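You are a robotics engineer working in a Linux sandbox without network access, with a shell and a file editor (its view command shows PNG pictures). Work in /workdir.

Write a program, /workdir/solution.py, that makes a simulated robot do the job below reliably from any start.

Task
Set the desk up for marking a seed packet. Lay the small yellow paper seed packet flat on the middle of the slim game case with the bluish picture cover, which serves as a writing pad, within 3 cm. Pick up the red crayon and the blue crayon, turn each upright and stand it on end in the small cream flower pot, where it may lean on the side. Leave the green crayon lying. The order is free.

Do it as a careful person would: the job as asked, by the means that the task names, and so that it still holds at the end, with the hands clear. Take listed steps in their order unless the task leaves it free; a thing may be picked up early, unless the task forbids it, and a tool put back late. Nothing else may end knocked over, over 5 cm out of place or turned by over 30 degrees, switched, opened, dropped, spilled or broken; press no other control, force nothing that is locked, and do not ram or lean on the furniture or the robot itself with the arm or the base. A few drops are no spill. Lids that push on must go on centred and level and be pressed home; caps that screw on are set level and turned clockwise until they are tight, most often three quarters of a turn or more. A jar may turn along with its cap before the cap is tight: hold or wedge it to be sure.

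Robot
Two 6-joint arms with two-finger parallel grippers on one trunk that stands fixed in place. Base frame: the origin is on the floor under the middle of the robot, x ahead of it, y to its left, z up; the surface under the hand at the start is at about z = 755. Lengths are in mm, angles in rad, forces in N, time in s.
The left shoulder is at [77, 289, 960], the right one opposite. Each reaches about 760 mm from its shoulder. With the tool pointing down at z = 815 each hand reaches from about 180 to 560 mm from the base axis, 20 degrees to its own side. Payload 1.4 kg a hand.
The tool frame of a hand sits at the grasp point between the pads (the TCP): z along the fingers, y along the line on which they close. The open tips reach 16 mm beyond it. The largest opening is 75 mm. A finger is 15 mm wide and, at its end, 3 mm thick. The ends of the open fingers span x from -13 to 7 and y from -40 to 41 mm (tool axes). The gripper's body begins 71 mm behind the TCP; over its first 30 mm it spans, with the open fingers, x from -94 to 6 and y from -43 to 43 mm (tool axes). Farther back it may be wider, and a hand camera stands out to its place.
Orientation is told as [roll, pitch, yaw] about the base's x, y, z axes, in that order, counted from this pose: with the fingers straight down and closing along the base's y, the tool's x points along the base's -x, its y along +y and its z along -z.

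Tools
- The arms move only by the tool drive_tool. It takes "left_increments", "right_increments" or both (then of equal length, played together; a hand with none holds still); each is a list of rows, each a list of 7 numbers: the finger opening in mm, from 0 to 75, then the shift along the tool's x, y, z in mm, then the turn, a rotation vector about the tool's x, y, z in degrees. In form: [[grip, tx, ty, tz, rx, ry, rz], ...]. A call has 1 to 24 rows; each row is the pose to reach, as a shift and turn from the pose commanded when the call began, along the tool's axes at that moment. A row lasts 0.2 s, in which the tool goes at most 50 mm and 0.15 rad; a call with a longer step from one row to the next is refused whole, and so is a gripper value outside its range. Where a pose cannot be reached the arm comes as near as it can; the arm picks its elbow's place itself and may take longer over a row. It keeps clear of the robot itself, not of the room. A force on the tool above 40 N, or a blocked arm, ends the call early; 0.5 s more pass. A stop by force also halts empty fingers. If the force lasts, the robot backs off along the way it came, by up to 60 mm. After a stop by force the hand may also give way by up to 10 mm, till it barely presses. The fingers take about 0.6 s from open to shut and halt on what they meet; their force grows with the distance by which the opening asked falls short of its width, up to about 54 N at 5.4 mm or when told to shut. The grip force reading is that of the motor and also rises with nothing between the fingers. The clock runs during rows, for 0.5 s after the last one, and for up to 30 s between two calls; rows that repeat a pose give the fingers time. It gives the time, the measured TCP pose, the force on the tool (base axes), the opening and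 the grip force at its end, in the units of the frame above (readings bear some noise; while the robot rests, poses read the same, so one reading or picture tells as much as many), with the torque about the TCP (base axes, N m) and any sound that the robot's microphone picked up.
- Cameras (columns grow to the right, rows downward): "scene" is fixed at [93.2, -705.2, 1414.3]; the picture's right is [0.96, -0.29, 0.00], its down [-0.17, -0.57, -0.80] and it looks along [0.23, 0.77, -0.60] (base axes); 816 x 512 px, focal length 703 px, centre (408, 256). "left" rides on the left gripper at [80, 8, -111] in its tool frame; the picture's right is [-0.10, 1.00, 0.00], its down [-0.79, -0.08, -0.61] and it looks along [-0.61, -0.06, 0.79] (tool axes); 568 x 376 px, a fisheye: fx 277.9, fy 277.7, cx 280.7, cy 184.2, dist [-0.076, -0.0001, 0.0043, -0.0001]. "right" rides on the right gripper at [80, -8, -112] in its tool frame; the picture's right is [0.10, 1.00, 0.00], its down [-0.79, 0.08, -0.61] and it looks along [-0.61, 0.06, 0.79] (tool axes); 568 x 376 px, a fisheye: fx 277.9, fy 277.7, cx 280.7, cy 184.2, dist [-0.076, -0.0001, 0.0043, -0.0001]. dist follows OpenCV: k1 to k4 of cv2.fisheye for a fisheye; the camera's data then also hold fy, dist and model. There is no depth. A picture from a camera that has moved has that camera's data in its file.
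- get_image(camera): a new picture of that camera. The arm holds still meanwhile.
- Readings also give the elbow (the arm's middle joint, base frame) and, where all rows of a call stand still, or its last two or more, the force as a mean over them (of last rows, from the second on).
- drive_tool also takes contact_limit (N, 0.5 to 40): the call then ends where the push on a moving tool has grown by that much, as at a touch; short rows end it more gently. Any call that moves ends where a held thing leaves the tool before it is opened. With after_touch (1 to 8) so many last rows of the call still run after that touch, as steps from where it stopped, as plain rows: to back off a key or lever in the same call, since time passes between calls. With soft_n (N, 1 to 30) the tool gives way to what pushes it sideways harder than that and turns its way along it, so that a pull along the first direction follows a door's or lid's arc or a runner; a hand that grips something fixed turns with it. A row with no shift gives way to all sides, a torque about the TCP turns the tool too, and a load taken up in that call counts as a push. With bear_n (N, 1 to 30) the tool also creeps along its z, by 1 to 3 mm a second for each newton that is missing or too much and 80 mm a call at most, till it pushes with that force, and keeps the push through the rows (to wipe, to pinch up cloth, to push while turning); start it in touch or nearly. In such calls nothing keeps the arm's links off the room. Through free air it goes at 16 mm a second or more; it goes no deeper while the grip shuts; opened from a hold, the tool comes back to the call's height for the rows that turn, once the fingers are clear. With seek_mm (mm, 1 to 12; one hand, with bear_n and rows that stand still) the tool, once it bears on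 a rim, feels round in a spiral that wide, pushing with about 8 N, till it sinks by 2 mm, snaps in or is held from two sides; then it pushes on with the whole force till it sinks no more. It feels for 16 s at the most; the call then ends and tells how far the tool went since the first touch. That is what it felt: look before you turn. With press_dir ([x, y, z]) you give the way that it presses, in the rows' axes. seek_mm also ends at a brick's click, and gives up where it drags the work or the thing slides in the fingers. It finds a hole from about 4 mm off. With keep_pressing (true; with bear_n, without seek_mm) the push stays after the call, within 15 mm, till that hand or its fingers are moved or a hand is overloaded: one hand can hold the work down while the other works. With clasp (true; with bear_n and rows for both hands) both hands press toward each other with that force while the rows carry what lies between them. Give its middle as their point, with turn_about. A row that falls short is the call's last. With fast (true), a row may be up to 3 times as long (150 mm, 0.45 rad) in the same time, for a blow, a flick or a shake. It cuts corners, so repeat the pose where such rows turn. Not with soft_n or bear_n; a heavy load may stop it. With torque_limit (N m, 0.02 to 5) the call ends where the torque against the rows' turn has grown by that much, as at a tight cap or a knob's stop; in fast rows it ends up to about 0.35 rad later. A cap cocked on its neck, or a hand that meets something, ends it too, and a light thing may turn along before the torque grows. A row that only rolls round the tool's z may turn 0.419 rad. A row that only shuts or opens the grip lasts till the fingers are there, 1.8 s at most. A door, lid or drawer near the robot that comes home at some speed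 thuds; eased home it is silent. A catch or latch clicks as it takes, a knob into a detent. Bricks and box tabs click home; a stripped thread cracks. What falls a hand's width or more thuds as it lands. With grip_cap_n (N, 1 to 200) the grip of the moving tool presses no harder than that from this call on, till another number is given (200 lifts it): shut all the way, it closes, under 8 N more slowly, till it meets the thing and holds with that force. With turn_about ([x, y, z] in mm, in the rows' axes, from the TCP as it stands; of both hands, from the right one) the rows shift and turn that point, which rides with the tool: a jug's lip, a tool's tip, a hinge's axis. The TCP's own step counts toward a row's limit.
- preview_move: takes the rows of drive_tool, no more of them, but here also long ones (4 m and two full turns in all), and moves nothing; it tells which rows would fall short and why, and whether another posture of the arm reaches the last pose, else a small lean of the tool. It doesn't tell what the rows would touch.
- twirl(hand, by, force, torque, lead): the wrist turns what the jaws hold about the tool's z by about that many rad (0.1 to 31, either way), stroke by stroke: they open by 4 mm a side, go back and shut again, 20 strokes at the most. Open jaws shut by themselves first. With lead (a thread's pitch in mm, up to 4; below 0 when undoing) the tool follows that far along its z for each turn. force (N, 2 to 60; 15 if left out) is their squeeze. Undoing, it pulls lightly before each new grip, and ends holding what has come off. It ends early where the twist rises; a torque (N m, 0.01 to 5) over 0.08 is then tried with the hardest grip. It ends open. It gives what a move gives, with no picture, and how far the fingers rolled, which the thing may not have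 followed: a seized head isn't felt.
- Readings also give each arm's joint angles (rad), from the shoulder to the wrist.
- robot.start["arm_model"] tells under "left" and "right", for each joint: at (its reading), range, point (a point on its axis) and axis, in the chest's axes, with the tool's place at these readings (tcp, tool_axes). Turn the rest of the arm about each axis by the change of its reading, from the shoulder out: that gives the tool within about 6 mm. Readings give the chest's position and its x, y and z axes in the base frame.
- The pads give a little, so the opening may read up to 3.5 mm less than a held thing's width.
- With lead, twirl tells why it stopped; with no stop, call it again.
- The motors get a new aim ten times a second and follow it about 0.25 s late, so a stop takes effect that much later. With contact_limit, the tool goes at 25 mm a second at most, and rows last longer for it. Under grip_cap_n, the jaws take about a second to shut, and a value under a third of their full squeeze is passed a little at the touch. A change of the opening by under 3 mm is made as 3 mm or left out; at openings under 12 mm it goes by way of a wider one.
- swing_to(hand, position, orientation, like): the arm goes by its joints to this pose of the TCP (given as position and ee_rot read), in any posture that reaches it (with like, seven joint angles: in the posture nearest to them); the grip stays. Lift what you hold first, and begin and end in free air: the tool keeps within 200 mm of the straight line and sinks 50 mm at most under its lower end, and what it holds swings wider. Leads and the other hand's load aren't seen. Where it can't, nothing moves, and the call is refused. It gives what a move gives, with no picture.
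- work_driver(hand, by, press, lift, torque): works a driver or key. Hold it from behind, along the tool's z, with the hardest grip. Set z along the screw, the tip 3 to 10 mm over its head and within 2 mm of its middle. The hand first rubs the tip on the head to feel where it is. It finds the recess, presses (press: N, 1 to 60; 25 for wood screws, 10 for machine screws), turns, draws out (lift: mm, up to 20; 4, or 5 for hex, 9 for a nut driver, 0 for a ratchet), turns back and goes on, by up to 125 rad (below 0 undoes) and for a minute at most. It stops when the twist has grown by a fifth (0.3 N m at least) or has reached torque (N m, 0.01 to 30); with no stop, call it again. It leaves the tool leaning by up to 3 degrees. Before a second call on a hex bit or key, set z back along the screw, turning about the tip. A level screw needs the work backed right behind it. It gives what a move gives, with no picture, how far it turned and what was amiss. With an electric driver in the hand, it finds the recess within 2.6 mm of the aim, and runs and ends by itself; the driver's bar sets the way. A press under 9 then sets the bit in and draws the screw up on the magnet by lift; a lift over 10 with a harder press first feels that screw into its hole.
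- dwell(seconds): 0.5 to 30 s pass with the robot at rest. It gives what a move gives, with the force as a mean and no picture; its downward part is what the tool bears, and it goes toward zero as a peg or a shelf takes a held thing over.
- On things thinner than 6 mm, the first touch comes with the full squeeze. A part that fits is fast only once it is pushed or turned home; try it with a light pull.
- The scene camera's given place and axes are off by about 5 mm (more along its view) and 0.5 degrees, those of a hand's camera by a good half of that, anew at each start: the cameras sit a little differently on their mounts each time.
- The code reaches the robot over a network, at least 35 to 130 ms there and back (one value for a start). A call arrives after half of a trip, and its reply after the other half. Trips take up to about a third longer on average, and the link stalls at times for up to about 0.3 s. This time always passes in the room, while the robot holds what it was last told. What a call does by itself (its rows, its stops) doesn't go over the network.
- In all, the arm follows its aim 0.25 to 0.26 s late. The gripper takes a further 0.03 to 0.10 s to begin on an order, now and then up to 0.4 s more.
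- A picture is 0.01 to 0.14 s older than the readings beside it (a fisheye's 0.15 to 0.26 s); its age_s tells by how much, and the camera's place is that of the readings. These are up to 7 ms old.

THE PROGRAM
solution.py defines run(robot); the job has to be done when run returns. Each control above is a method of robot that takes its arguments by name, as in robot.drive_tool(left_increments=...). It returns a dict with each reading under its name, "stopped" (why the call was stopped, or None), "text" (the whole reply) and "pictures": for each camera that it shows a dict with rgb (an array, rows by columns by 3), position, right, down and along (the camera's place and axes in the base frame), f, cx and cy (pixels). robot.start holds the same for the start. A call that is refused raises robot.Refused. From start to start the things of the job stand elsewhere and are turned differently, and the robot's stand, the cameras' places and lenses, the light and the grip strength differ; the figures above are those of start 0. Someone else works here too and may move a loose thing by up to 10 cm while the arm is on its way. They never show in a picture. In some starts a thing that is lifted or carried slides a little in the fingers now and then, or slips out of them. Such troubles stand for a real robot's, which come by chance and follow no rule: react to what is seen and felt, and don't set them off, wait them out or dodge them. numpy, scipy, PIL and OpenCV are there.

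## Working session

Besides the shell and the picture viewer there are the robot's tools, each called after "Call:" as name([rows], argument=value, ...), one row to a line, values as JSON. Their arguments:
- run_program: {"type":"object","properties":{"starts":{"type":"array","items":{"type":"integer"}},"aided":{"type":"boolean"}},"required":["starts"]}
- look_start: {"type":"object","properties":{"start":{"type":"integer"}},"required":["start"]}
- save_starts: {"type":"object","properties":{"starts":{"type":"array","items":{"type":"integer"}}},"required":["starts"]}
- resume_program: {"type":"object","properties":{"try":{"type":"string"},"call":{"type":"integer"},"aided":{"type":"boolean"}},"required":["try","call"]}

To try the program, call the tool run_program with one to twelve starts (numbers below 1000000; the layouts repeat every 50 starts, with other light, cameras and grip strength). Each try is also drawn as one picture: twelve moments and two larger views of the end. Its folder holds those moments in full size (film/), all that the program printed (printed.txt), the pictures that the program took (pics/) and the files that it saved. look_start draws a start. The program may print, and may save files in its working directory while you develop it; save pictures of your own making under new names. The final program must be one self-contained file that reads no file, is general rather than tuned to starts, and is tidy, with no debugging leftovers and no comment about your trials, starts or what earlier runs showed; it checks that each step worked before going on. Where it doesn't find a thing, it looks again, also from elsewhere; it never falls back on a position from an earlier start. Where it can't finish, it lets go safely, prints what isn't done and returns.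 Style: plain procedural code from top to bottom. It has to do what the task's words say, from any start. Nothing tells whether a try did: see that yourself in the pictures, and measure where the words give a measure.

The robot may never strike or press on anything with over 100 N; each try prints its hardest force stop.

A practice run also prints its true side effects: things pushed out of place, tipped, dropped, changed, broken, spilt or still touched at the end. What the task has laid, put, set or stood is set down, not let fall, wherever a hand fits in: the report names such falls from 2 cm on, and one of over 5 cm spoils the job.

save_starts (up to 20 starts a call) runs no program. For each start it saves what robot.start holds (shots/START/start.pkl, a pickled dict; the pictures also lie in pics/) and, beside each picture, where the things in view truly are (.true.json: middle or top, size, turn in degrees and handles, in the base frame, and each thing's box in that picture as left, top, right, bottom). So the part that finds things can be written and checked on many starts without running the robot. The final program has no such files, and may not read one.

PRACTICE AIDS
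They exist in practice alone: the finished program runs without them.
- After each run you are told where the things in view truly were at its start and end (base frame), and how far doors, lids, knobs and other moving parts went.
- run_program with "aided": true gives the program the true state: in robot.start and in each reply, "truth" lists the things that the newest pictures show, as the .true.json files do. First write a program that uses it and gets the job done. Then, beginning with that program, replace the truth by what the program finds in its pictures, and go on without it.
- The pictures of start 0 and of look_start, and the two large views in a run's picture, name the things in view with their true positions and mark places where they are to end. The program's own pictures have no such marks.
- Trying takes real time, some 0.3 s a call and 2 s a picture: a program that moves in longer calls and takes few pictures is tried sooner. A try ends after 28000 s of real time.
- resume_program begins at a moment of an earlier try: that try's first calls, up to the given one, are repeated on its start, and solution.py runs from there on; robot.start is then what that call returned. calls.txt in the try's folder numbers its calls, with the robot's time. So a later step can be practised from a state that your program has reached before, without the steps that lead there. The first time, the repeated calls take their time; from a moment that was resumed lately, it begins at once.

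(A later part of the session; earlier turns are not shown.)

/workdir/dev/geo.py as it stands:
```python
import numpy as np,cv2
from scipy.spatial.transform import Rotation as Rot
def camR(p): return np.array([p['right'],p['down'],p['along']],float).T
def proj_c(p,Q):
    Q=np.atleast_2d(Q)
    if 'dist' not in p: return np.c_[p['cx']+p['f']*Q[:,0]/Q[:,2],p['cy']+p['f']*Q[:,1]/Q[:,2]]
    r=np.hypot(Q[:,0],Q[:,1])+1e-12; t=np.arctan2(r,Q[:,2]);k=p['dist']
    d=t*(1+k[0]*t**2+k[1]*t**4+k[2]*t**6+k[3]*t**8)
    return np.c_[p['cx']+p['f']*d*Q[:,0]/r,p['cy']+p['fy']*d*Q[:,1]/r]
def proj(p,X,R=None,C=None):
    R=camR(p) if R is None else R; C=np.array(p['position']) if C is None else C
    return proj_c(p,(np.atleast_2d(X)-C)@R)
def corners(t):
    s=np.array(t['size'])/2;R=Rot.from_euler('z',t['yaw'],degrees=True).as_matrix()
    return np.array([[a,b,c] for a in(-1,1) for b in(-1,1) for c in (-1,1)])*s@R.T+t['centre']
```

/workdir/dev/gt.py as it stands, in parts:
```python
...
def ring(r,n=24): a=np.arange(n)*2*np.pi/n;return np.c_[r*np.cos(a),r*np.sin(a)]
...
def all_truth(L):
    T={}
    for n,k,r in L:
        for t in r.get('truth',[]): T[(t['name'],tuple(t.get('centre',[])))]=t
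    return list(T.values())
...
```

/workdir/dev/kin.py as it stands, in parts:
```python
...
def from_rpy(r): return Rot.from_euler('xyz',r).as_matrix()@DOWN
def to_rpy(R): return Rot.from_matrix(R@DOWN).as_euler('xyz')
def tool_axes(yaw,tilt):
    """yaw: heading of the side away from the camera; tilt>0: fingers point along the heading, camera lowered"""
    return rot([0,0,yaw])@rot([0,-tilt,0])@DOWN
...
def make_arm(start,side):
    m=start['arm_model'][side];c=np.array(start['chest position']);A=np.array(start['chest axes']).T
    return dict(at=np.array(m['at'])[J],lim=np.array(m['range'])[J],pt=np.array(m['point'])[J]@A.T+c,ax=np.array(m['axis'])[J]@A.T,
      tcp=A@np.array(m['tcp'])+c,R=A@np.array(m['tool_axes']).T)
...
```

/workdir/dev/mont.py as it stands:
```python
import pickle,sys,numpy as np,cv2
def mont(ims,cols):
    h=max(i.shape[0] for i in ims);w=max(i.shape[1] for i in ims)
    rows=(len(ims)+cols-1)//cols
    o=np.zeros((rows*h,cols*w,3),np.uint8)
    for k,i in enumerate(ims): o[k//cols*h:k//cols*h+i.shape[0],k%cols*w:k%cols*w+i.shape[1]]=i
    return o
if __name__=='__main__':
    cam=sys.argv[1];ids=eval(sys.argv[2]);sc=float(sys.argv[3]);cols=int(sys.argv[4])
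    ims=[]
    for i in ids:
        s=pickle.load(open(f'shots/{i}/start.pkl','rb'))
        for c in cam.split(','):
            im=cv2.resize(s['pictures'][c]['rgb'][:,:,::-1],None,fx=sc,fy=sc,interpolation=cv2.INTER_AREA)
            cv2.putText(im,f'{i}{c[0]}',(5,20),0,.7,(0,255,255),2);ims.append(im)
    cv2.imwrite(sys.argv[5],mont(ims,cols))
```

Call:
run_program(starts=[1], aided=true)

```text
start 1: the program ran to its end; ended at 26 s after 45 calls; force stops 0; side effects: none; picture: runs/005_start1/film.png
truly, at the start (base frame, mm): seed packet middle [317.0, -80.0, 757.0], turned -102.0 degrees; game case middle [570.0, -130.0, 762.0], turned 180.0 degrees; crayon middle [253.0, -23.0, 759.0], turned 94.0 degrees; old pot top [614.0, -5.0, 759.0], turned 180.0 degrees; crayon middle [406.0, 133.0, 759.0], turned 31.0 degrees; crayon middle [373.0, 180.0, 759.0], turned 180.0 degrees; small sponge middle [290.0, 370.0, 771.0]; blank photo card middle [350.0, -270.0, 755.0], turned -90.0 degrees; flower pot middle [614.0, -5.0, 787.0], turned 180.0 degrees; blank photo card middle [350.0, -360.0, 755.0], turned -90.0 degrees
truly, at the end (base frame, mm): seed packet middle [317.0, -80.0, 757.0], turned -102.0 degrees; game case middle [570.0, -130.0, 762.0], turned 180.0 degrees; crayon middle [253.0, -23.0, 759.0], turned 94.0 degrees; old pot top [614.0, -5.0, 759.0], turned 180.0 degrees; crayon middle [406.0, 133.0, 759.0], turned 31.0 degrees; crayon middle [373.0, 180.0, 759.0], turned 180.0 degrees; small sponge middle [290.0, 370.0, 771.0]; flower pot middle [614.0, -5.0, 787.0], turned 180.0 degrees; blank photo card middle [350.0, -270.0, 755.0], turned -90.0 degrees; blank photo card middle [350.0, -360.0, 755.0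], turned -90.0 degrees; photo printer power button middle [660.0, -265.0, 822.0], slid to -0.0 (shut 0.0, open 2.0); photo printer middle [645.0, -350.0, 787.0], turned -90.0 degrees
truly, parts that move: photo printer power button slides from 0 (shut) to 2 (open) mm: -0 at the start, -0 to -0 on the way, -0 at the end; printer ribbon lid turns from 0 (shut) to 100 (open) degrees: -0 at the start, -0 to -0 on the way, -0 at the end
```

```bash
cd /workdir; cat runs/005_start1/printed.txt; python3 - <<'E'
import sys;sys.path.insert(0,'/workdir/dev')
from mont import mont
import cv2,glob
f=sorted(glob.glob('/workdir/runs/005_start1/pics/*_left.png'))[1:7]
g=lambda x:((cv2.imread(x)[::-1,::-1]/255.)**.6*255).astype('uint8')
cv2.imwrite('/tmp/a.png',mont([cv2.resize(g(x),None,fx=1.6,fy=1.6,interpolation=cv2.INTER_CUBIC) for x in f],2))
E
```

```text
(no output)
```

View /tmp/a.png

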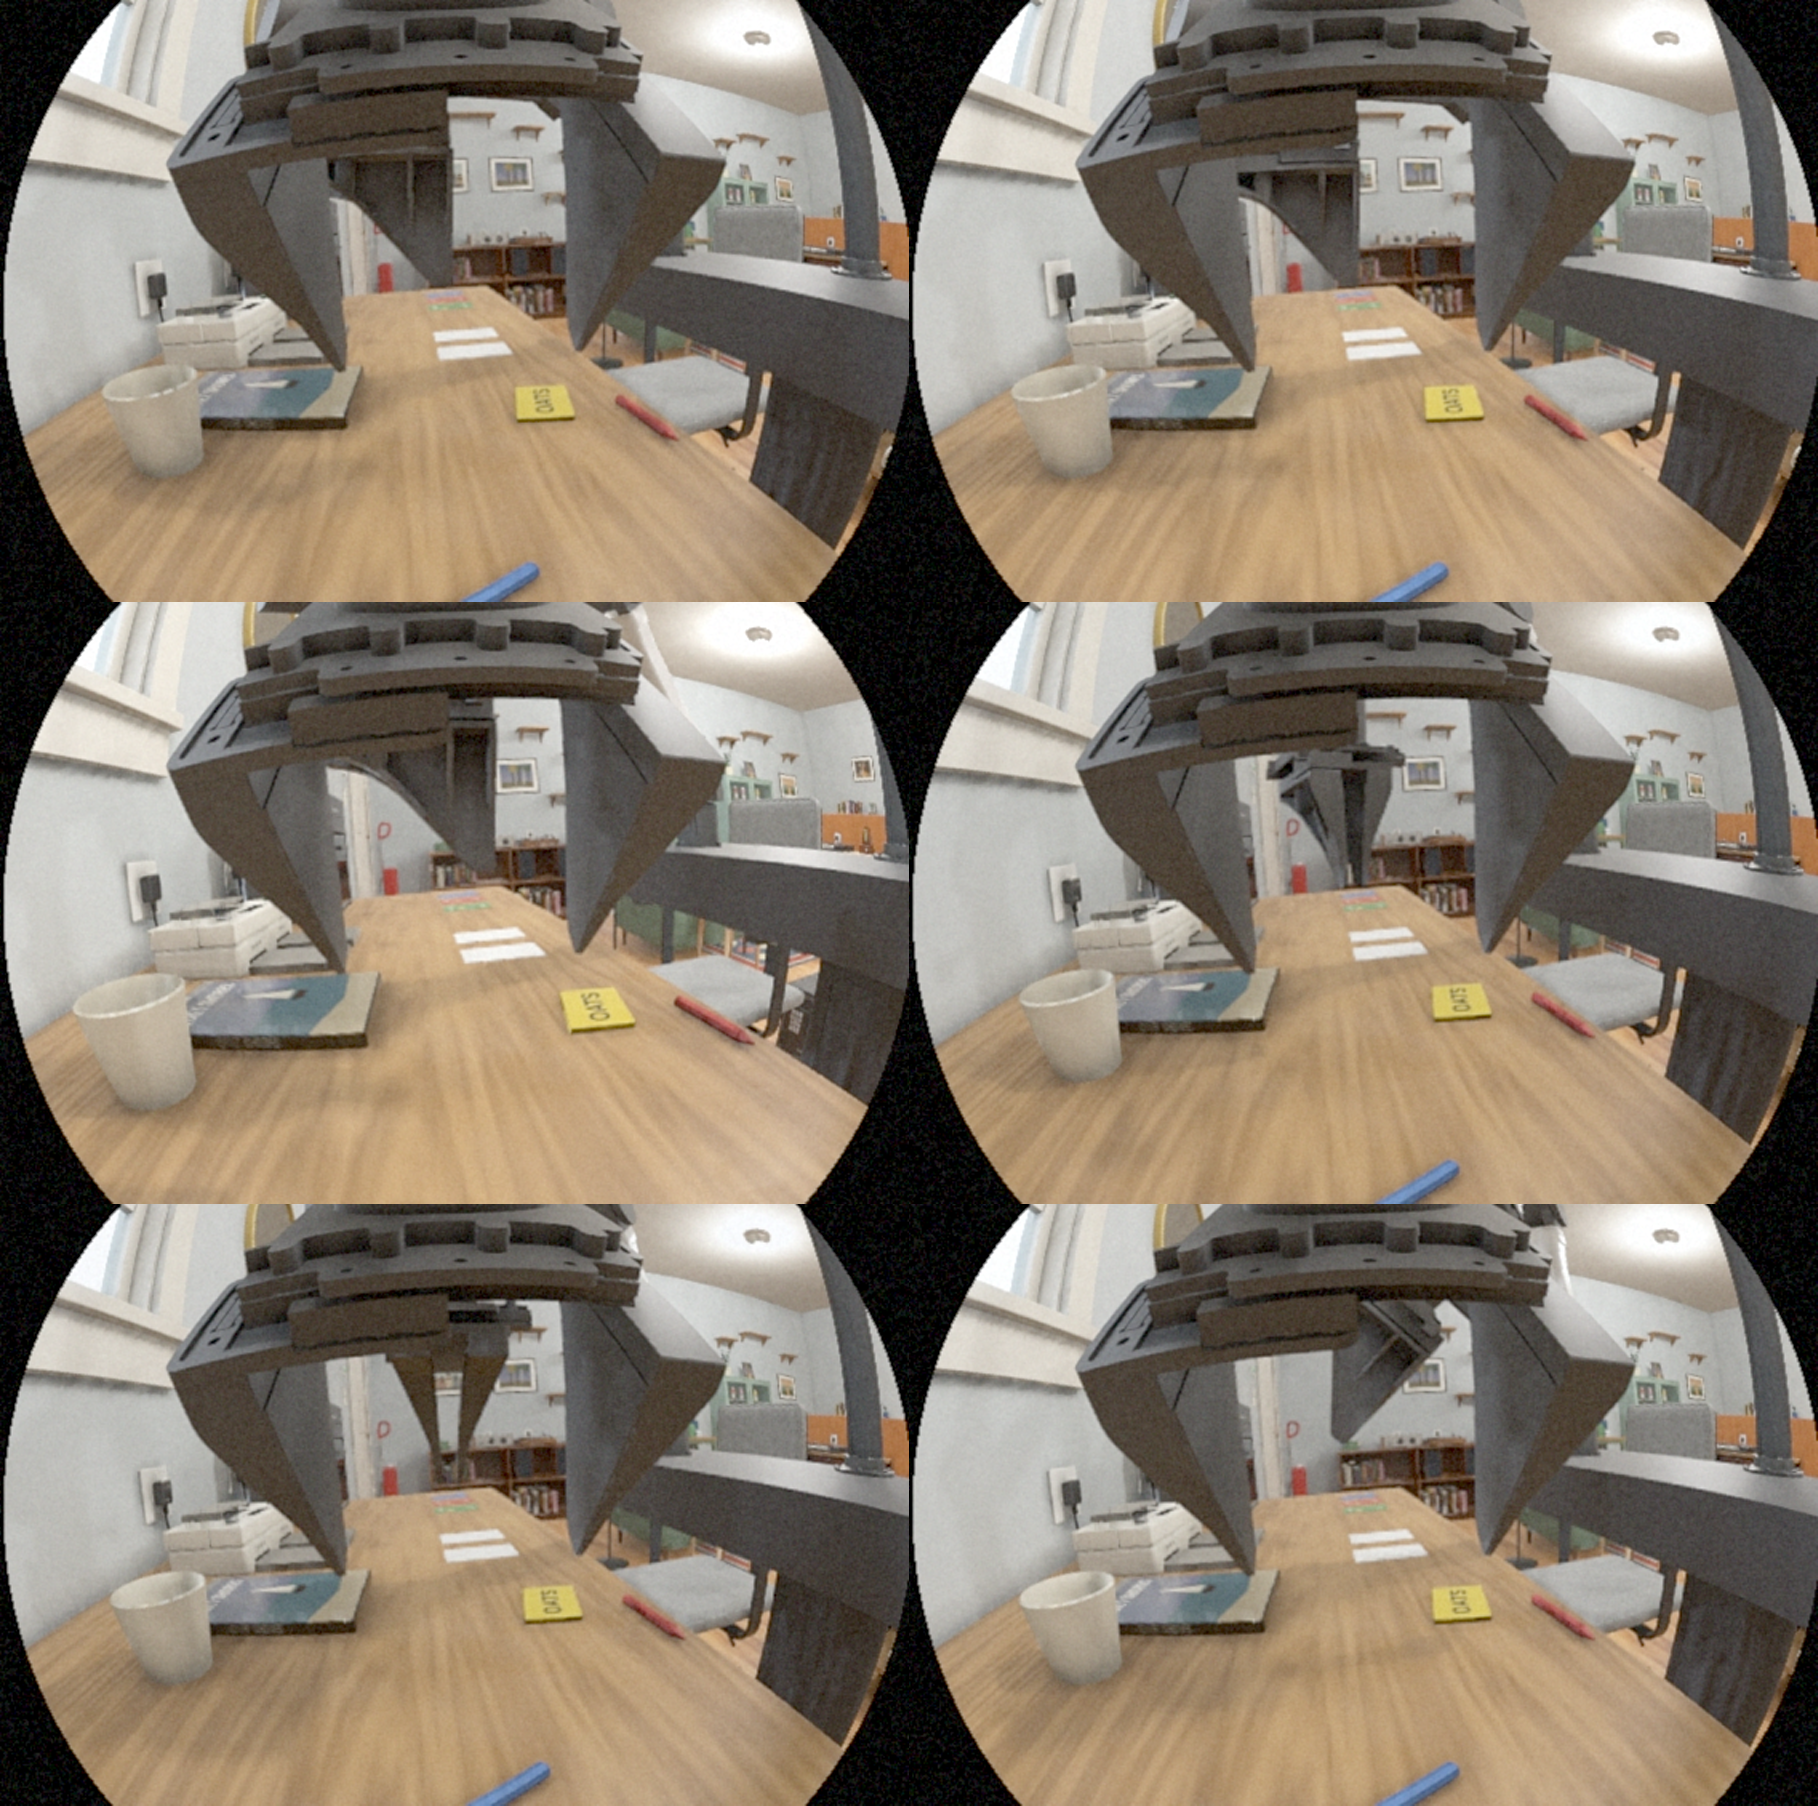

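```bash
cd /workdir; cat > dev/prof.py <<'E'
import sys;sys.path.insert(0,'/workdir/dev')
from gt import *
from mont import mont
L=pickle.load(open('runs/005_start1/log.pkl','rb'));ims=[];n=0
for nm,k,r in L:
    if 'right_position' in r: last=r
    if nm=='get_image' and k['camera']=='left':
        n+=1
        if n not in(3,5,6): continue
        p=r['pictures']['left'];Rt=from_rpy(last['right_ee_rot']);t=np.array(last['right_position'])
        s=5;a,z=np.meshgrid(np.arange(-110,40,1/s),np.arange(-110,50,1/s))
        Q=np.c_[a.ravel(),np.full(a.size,5),z.ravel()] if n!=5 else np.c_[np.full(a.size,5),a.ravel()+35,z.ravel()]
        u=proj(p,Q@Rt.T+t).reshape(*a.shape,2).astype(np.float32)
        im=cv2.remap(p['rgb'][:,:,::-1],u[...,0],u[...,1],cv2.INTER_CUBIC);im=((im/120.).clip(0,1)**.8*255).astype(np.uint8)
        for g in range(0,800,50): im[g::1000,::4]=(0,255,255);im[::4,g:g+1]=(0,255,255)
        ims.append(im)
cv2.imwrite('/tmp/a.png',mont(ims,3))
E
python3 dev/prof.py
```

```text
(no output)
```

View /tmp/a.png

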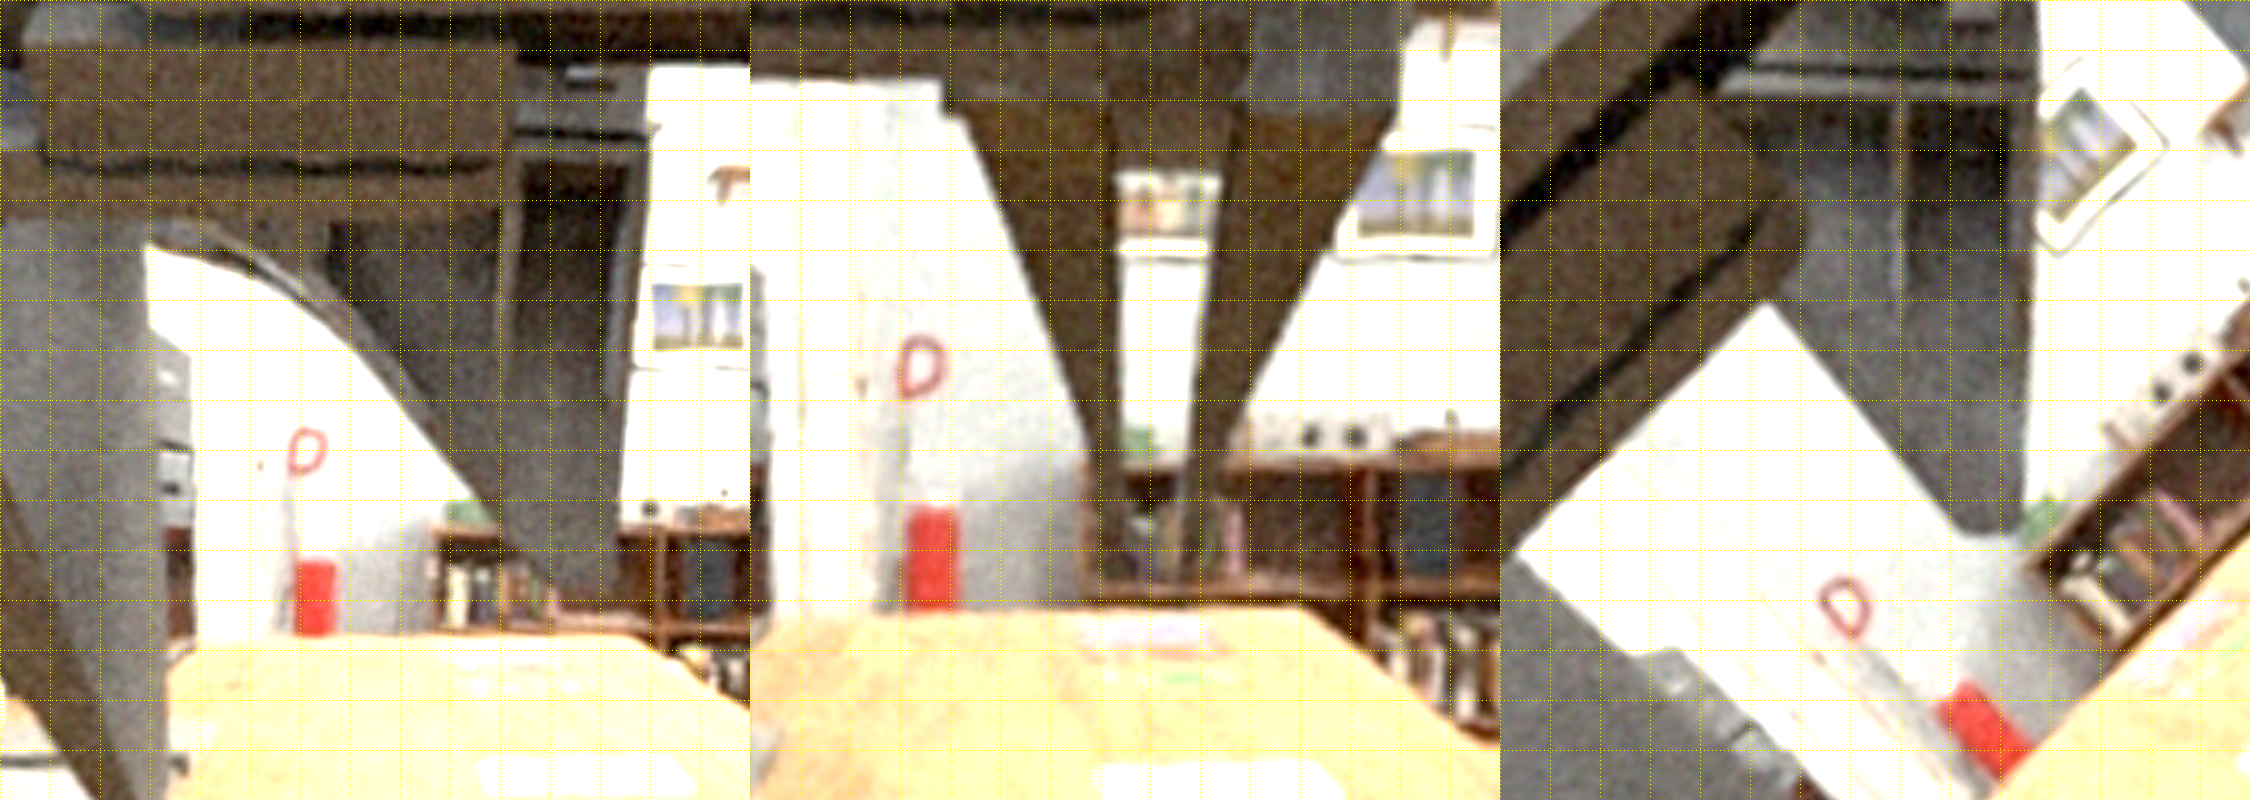

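```bash
cd /workdir; cat > dev/plate.py <<'E'
import sys;sys.path.insert(0,'/workdir/dev')
from gt import *
from mont import mont
ims=[]
for i in(1,3,8,5):
    p=pickle.load(open(f'shots/{i}/start.pkl','rb'))['pictures']['scene'];im=((p['rgb'][:,:,::-1]/255.)**.7*255).astype('uint8').copy()
    for (x0,x1,y,z0,z1,c) in[(-160,120,420,820,860,(0,255,255))]:
        V=np.array([[a,b,d] for a in(x0,x1) for b in(-y,y) for d in(z0,z1)])
        for a in range(8):
            for b in range(a):
                if bin(a^b).count('1')==1:
                    for u in proj(p,V[a]+np.linspace(0,1,60)[:,None]*(V[b]-V[a])): cv2.circle(im,tuple(u.round().astype(int)),0,c)
    ims.append(im)
cv2.imwrite('/tmp/a.png',mont(ims,2))
# lamp head
A=[];b=[]
for i,u,off in((3,(290,430),(350,-270)),(4,(350,480),(250,-270)),(6,(45,450),(250,-220))):
    p=pickle.load(open(f'shots/{i}/start.pkl','rb'))['pictures']['scene'];d=camR(p)@[(u[0]-408)/p['f'],(u[1]-256)/p['f'],1];d/=np.linalg.norm(d)
    M=np.eye(3)-np.outer(d,d);A.append(M);b.append(M@(p['position']-[off[0]-300,off[1]+270,0]))
print('lamp head when cards at 300,-270',np.linalg.lstsq(np.vstack(A),np.concatenate(b),rcond=None)[0])
E
python3 dev/plate.py
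```

```text
lamp head when cards at 300,-270 [ 439.44752073  675.70910844 1220.28907248]
```

View /tmp/a.png

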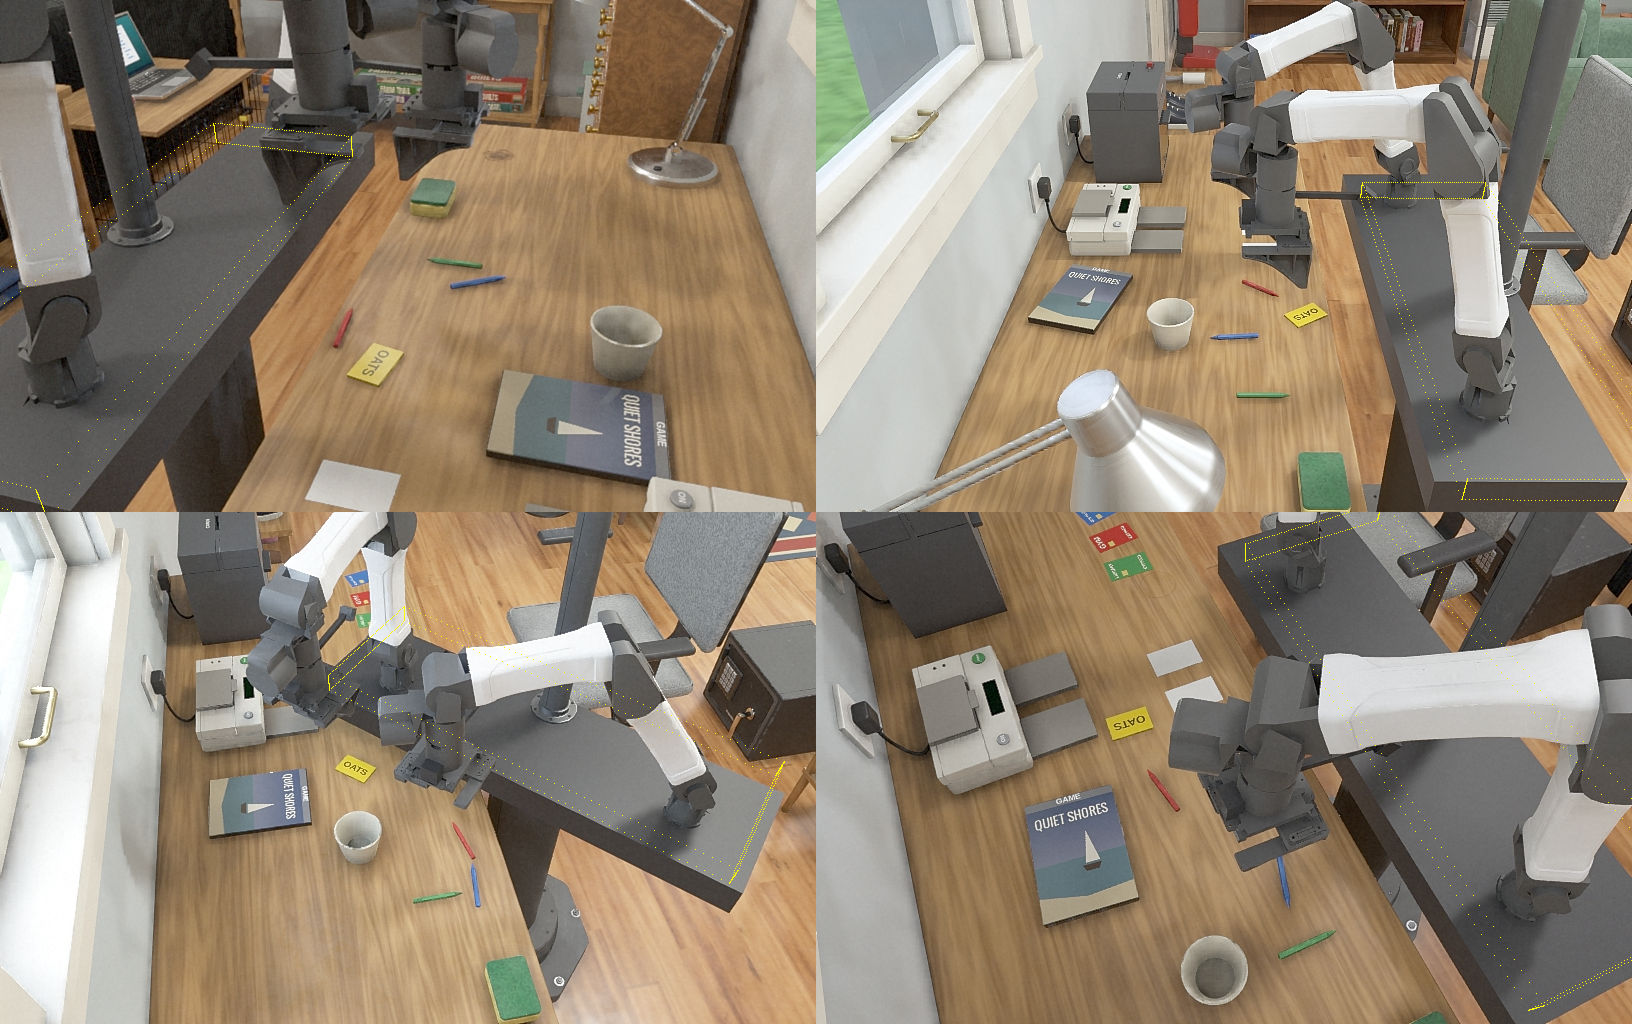

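```bash
cd /workdir; cat > dev/plate2.py <<'E'
import sys;sys.path.insert(0,'/workdir/dev')
from gt import *
from mont import mont
def tri(obs):
    A=[];b=[]
    for i,u in obs:
        p=pickle.load(open(f'shots/{i}/start.pkl','rb'))['pictures']['scene'];d=camR(p)@[(u[0]-408)/p['f'],(u[1]-256)/p['f'],1];d/=np.linalg.norm(d)
        M=np.eye(3)-np.outer(d,d);A.append(M);b.append(M@p['position'])
    return np.linalg.lstsq(np.vstack(A),np.concatenate(b),rcond=None)[:2]
print(tri([(1,(374,133)),(3,(619,481)),(8,(742,383))]))
print(tri([(1,(72,507)),(3,(527,175)),(5,(402,32))]))
print(tri([(1,(375,163)),(8,(731,399))]))
import glob
ims=[]
L=pickle.load(open('runs/004_start1/log.pkl','rb'));T=all_truth(L)
for d in('runs/004_start1','runs/004_start2','runs/004_start16'):
  L=pickle.load(open(d+'/log.pkl','rb'));T=all_truth(L);G=pickle.load(open(d+'/gt.pkl','rb'))
  P=[r['pictures'][k['camera']] for n,k,r in L if n=='get_image']
  for p,g in zip(P,G):
    for t in T:
        if t['name']=='flower pot':
            c=np.array(t['centre']);u=proj(p,c,g['R'],g['C'])[0];dist=np.linalg.norm(c-g['C'])
            if dist<290 and 80<u[0]<480 and 50<u[1]<150 and len(ims)<12:
                z=(c-g['C'])/dist;x=np.cross(z,[0,0,1]);x/=np.linalg.norm(x);y=np.cross(z,x)
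                a,b=np.meshgrid(np.arange(-60,60,.25),np.arange(-60,60,.25))
                U=proj(p,c+a.reshape(-1,1)*x+b.reshape(-1,1)*y,g['R'],g['C']).reshape(480,480,2).astype('f4')
                im=cv2.remap(p['rgb'][:,:,::-1],U[...,0],U[...,1],cv2.INTER_CUBIC)
                for r,h in((41.5,819),(28,755),(25,759)):
                    X=np.c_[ring(r,40)+c[:2],np.full(40,h)]-g['C'];X=X/(X@z)[:,None]*dist
                    for w in X: cv2.circle(im,(int(240+4*w@x),int(240+4*w@y)),1,(255,0,255) if r!=25 else (0,255,0))
                ims.append(im)
cv2.imwrite('/tmp/a.png',mont(ims,4))
E
python3 dev/plate2.py
```

```text
(array([163.98786571, 434.56880604, 865.88665155]), array([60.04840129]))
(array([ 165.78357856, -432.43041431,  867.22046627]), array([34.60803448]))
(array([158.23330623, 440.72947195, 802.19141313]), array([0.28606129]))
```

View /tmp/a.png

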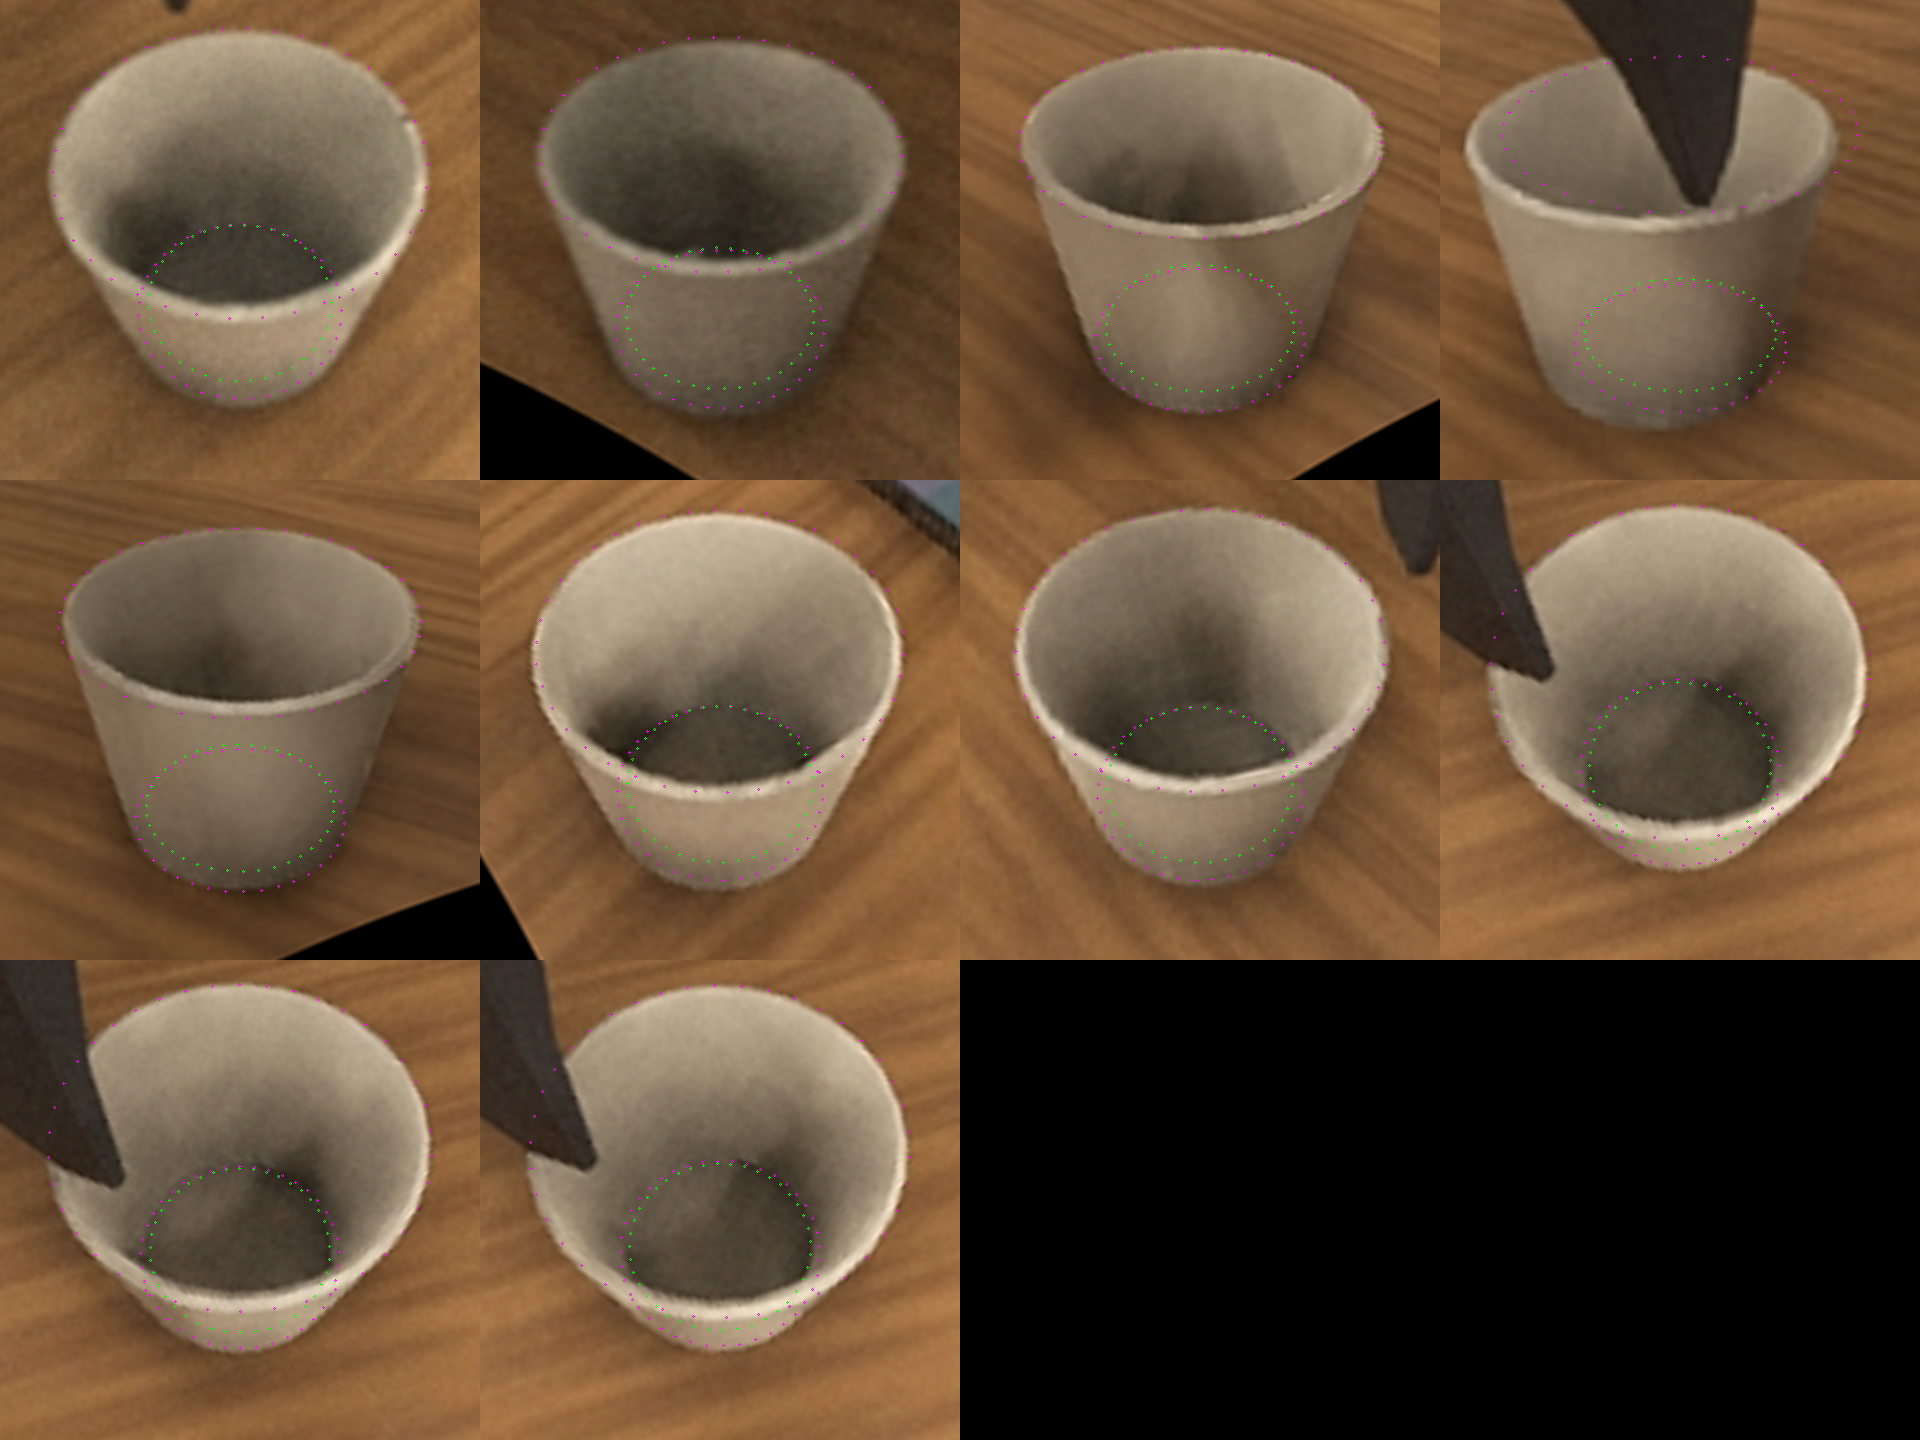

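```bash
cd /workdir; cat > dev/hand.py <<'E'
import sys;sys.path.insert(0,'/workdir/dev')
from gt import *
from mont import mont
def boxe(x0,x1,y0,y1,z0,z1):
    V=np.array([[a,b,d] for a in(x0,x1) for b in(y0,y1) for d in(z0,z1)])
    return np.vstack([V[a]+np.linspace(0,1,25)[:,None]*(V[b]-V[a]) for a in range(8) for b in range(a) if bin(a^b).count('1')==1])
ims=[]
for d,hs in(('runs/005_start1',None),('runs/004_start1',None)):
  L=pickle.load(open(d+'/log.pkl','rb'));n=0
  for nm,k,r in L:
    if 'right_position' in r: last=r
    if nm=='get_image' and k['camera']=='scene':
        n+=1
        if (d[7]=='5' and n not in(2,3,4,5)) or (d[7]=='4' and n not in(3,4,5,7)): continue
        h='left' if d[7]=='4' and n==7 else 'right'
        p=r['pictures']['scene'];Rt=from_rpy(last[h+'_ee_rot']);t=np.array(last[h+'_position']);o=last[h+'_opening']/2
        s=2.2;c=proj(p,t+Rt@[-20,0,-90])[0]
        M=np.array([[s,0,280-s*c[0]],[0,s,300-s*c[1]]]);im=cv2.warpAffine(((p['rgb'][:,:,::-1]/255.)**.55*255).astype('uint8'),M,(560,600),flags=cv2.INTER_CUBIC)
        for B,col in((boxe(-94,6,-43,43,-101,-71),(0,255,255)),(boxe(70,90,-18,2,-121,-101),(255,0,255)),(boxe(-5,7,o,o+3,0,16),(0,0,255)),(boxe(-5,7,-o,-o-3,0,16),(0,0,255)),(boxe(-94,6,o,o+28,-71,-58),(0,255,0)),(boxe(-94,6,-o,-o-28,-71,-58),(0,255,0)),(boxe(-73,-15,-29,29,-190,-101),(255,255,0))):
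            for u in proj(p,B@Rt.T+t): cv2.circle(im,tuple((M@[*u,1]).round().astype(int)),0,col)
        ims.append(im)
cv2.imwrite('/tmp/a.png',mont(ims,4))
E
python3 dev/hand.py
cat > dev/collect3.py <<'E'
def run(robot):
    robot.swing_to(hand='left',position=[240,420,1020],orientation=[0,0,.6])
    a=make_arm(robot.start,'right')
    for yaw,tilt,op in((90,0,24),(90,0,75),(90,-25,24),(135,-20,24),(0,0,24),(0,30,60),(0,-20,24),(90,30,60)):
        R=tool_axes(np.radians(yaw),np.radians(tilt));p=np.array([330,30,860.])
        robot.swing_to(hand='right',position=p.tolist(),orientation=to_rpy(R).tolist())
        robot.drive_tool(right_increments=[[op,0,0,0,0,0,0]])
        xs=list(range(300,180,-5))[:23]
        rows=[[op,*(R.T@(np.array([x,30,771])-p)),0,0,0] for x in [330]+xs]
        print(yaw,tilt,op,robot.preview_move(right_increments=rows)['text'][:420])
E
cat dev/kin.py dev/collect3.py > solution.py
```

```text
(no output)
```

View /tmp/a.png

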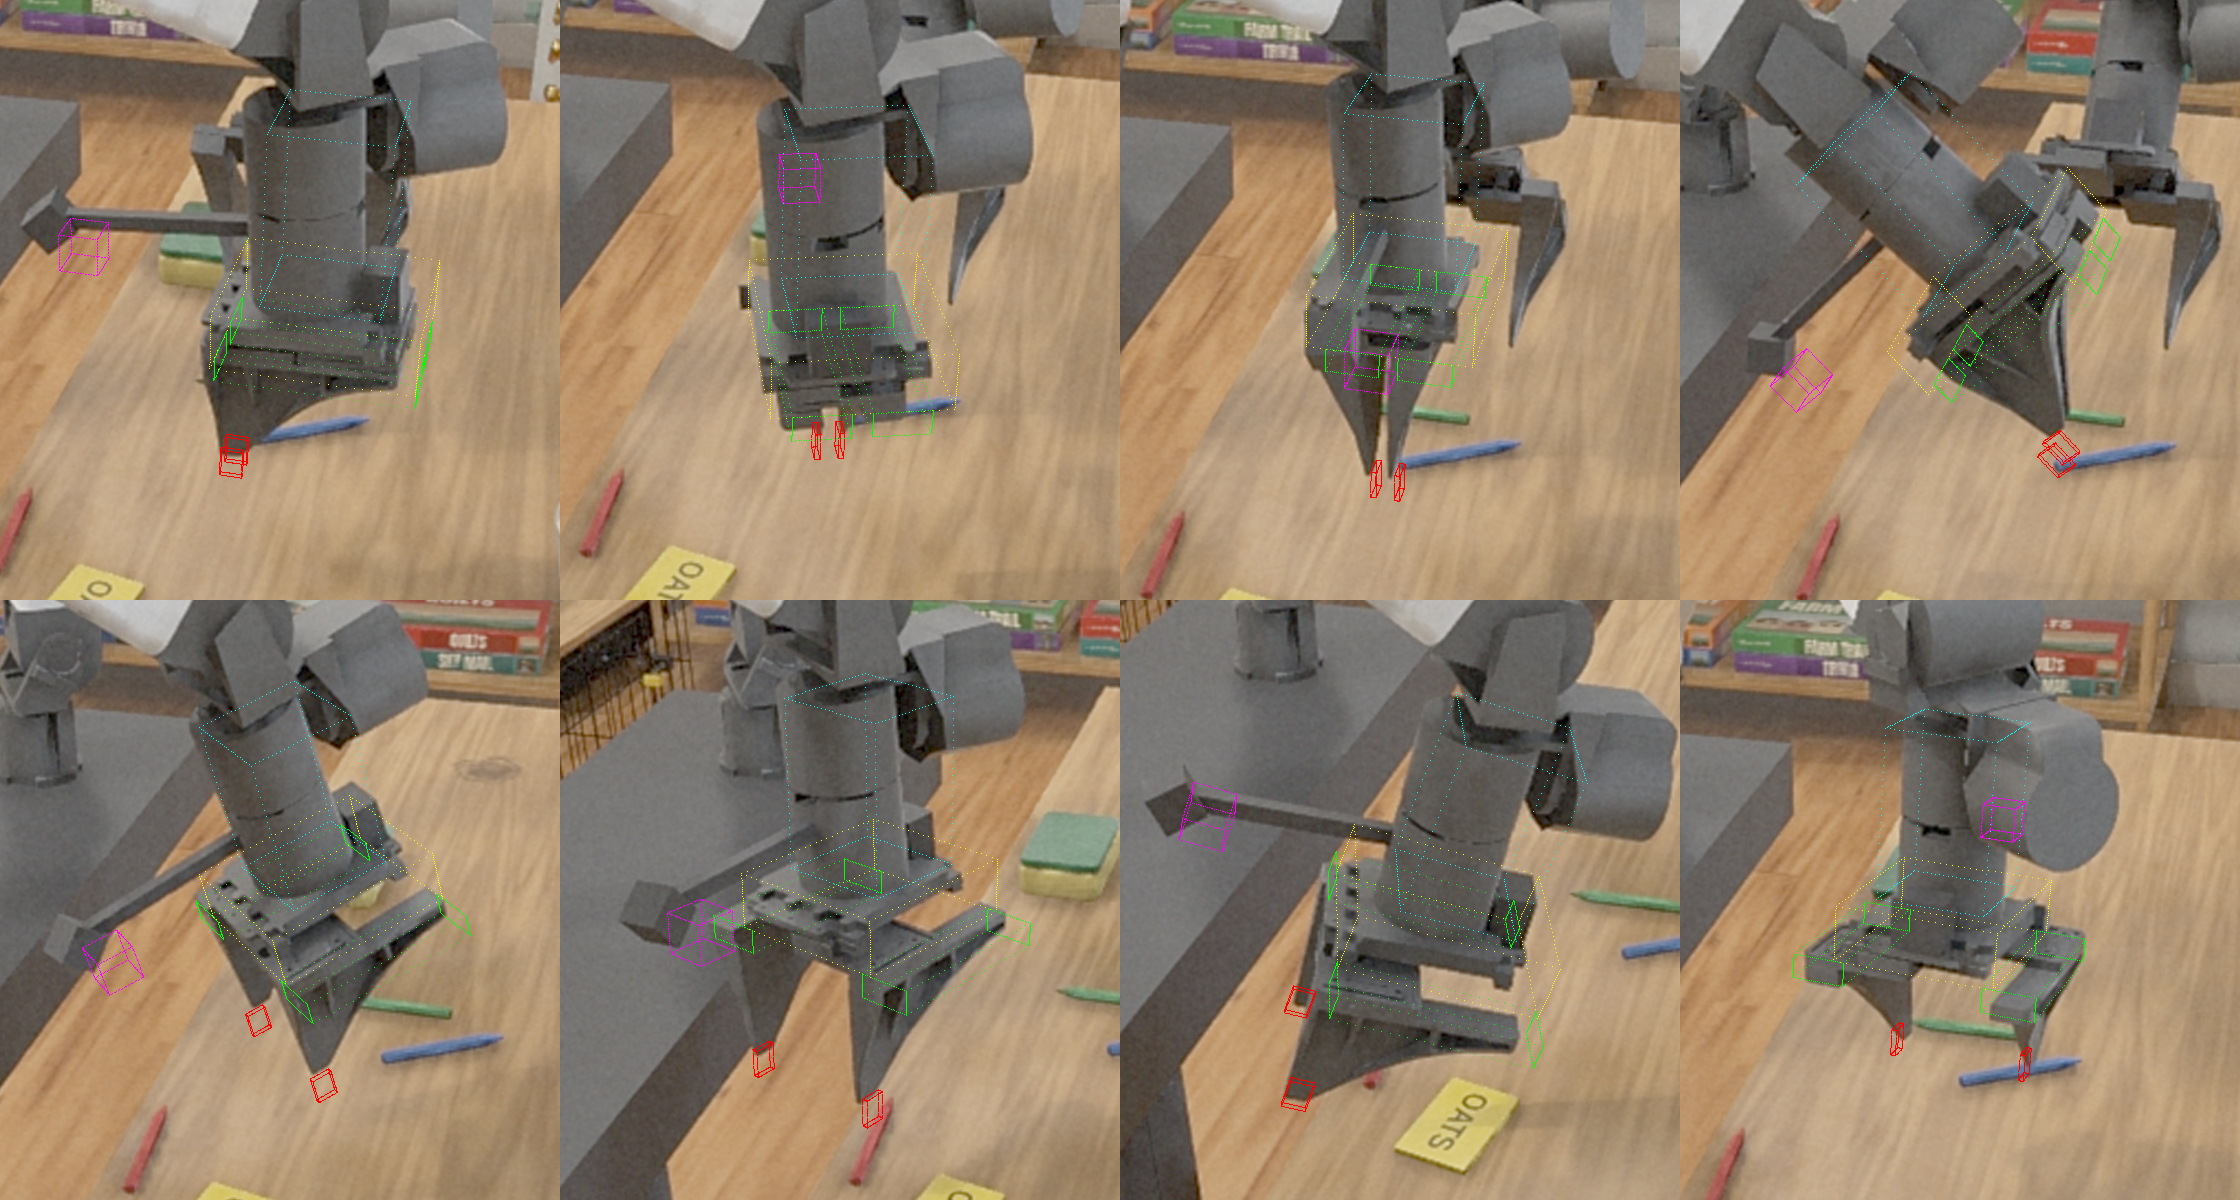

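Call:
run_program(starts=[33], aided=true)

```text
start 33: the program crashed; ended at 6 s after 8 calls; force stops 0; side effects: none; picture: runs/006_start33/film.png
truly, at the start (base frame, mm): seed packet middle [380.0, -132.0, 757.0], turned 20.0 degrees; game case middle [588.0, 0.0, 762.0], turned -23.0 degrees; crayon middle [211.0, 160.0, 759.0], turned -5.0 degrees; old pot top [457.0, 214.0, 759.0], turned -159.0 degrees; crayon middle [187.0, 51.0, 759.0], turned -121.0 degrees; flower pot middle [457.0, 214.0, 787.0], turned -159.0 degrees; crayon middle [273.0, 230.0, 759.0], turned 180.0 degrees; blank photo card middle [250.0, -220.0, 755.0], turned -90.0 degrees; photo printer power button middle [560.0, -215.0, 822.0], slid to -0.0 (shut 0.0, open 2.0); blank photo card middle [250.0, -310.0, 755.0], turned -90.0 degrees; small sponge middle [190.0, 420.0, 771.0]; photo printer middle [545.0, -300.0, 787.0], turned -90.0 degrees; printer ribbon lid middle [624.0, -300.0, 831.0], turned to -0.0 degrees (shut 0.0, open 100.0); used ribbon cartridge middle [622.0, -300.0, 810.0], turned -90.0 degrees; photo printer print button middle [560.0, -385.0, 822.0], slid to -0.0 (shut 0.0, open 2.0)
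truly, at the end (base frame, mm): seed packet middle [380.0, -132.0, 757.0], turned 20.0 degrees; game case middle [588.0, 0.0, 762.0], turned -23.0 degrees; crayon middle [211.0, 160.0, 759.0], turned -5.0 degrees; old pot top [457.0, 214.0, 759.0], turned -159.0 degrees; crayon middle [187.0, 51.0, 759.0], turned -121.0 degrees; crayon middle [273.0, 230.0, 759.0], turned 180.0 degrees; flower pot middle [457.0, 214.0, 787.0], turned -159.0 degrees; small sponge middle [190.0, 420.0, 771.0]; blank photo card middle [250.0, -220.0, 755.0], turned -90.0 degrees; photo printer power button middle [560.0, -215.0, 822.0], slid to -0.0 (shut 0.0, open 2.0); blank photo card middle [250.0, -310.0, 755.0], turned -90.0 degrees; photo printer middle [545.0, -300.0, 787.0], turned -90.0 degrees; printer ribbon lid middle [624.0, -300.0, 831.0], turned to -0.0 degrees (shut 0.0, open 100.0); used ribbon cartridge middle [622.0, -300.0, 810.0], turned -90.0 degrees; desk lamp middle [511.0, 680.0, 983.0], turned -90.0 degrees
truly, parts that move: photo printer power button slides from 0 (shut) to 2 (open) mm: -0 at the start, -0 to -0 on the way, -0 at the end; printer ribbon lid turns from 0 (shut) to 100 (open) degrees: -0 at the start, -0 to -0 on the way, -0 at the end; photo printer print button slides from 0 (shut) to 2 (open) mm: -0 at the start, -0 to -0 on the way, -0 at the end
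90 0 24 right hand would fall short: row 22, 23, 24 (row 22: the arm would meet the robot's body; short by 8.0 mm and 0.0 rad; no clear posture reaches the last pose from here; it does with the tool turned by [0.0, 0.262, 0.0] rad about the base axes)
90 0 75 right hand would fall short: row 18, 19, 20, 21, 22, 23, 24 (row 18: the arm would meet the robot's body; short by 7.0 mm and 0.0 rad; no clear posture reaches the last pose from here)
Traceback (most recent call last):
  File "solution.py", line 35, in run
    robot.swing_to(hand='right',position=p.tolist(),orientation=to_rpy(R).tolist())
    ~~~~~~~~~~~~~~^^^^^^^^^^^^^^^^^^^^^^^^^^^^^^^^^^^^^^^^^^^^^^^^^^^^^^^^^^^^^^^^^
Refused: it found no way there; nothing moved
```

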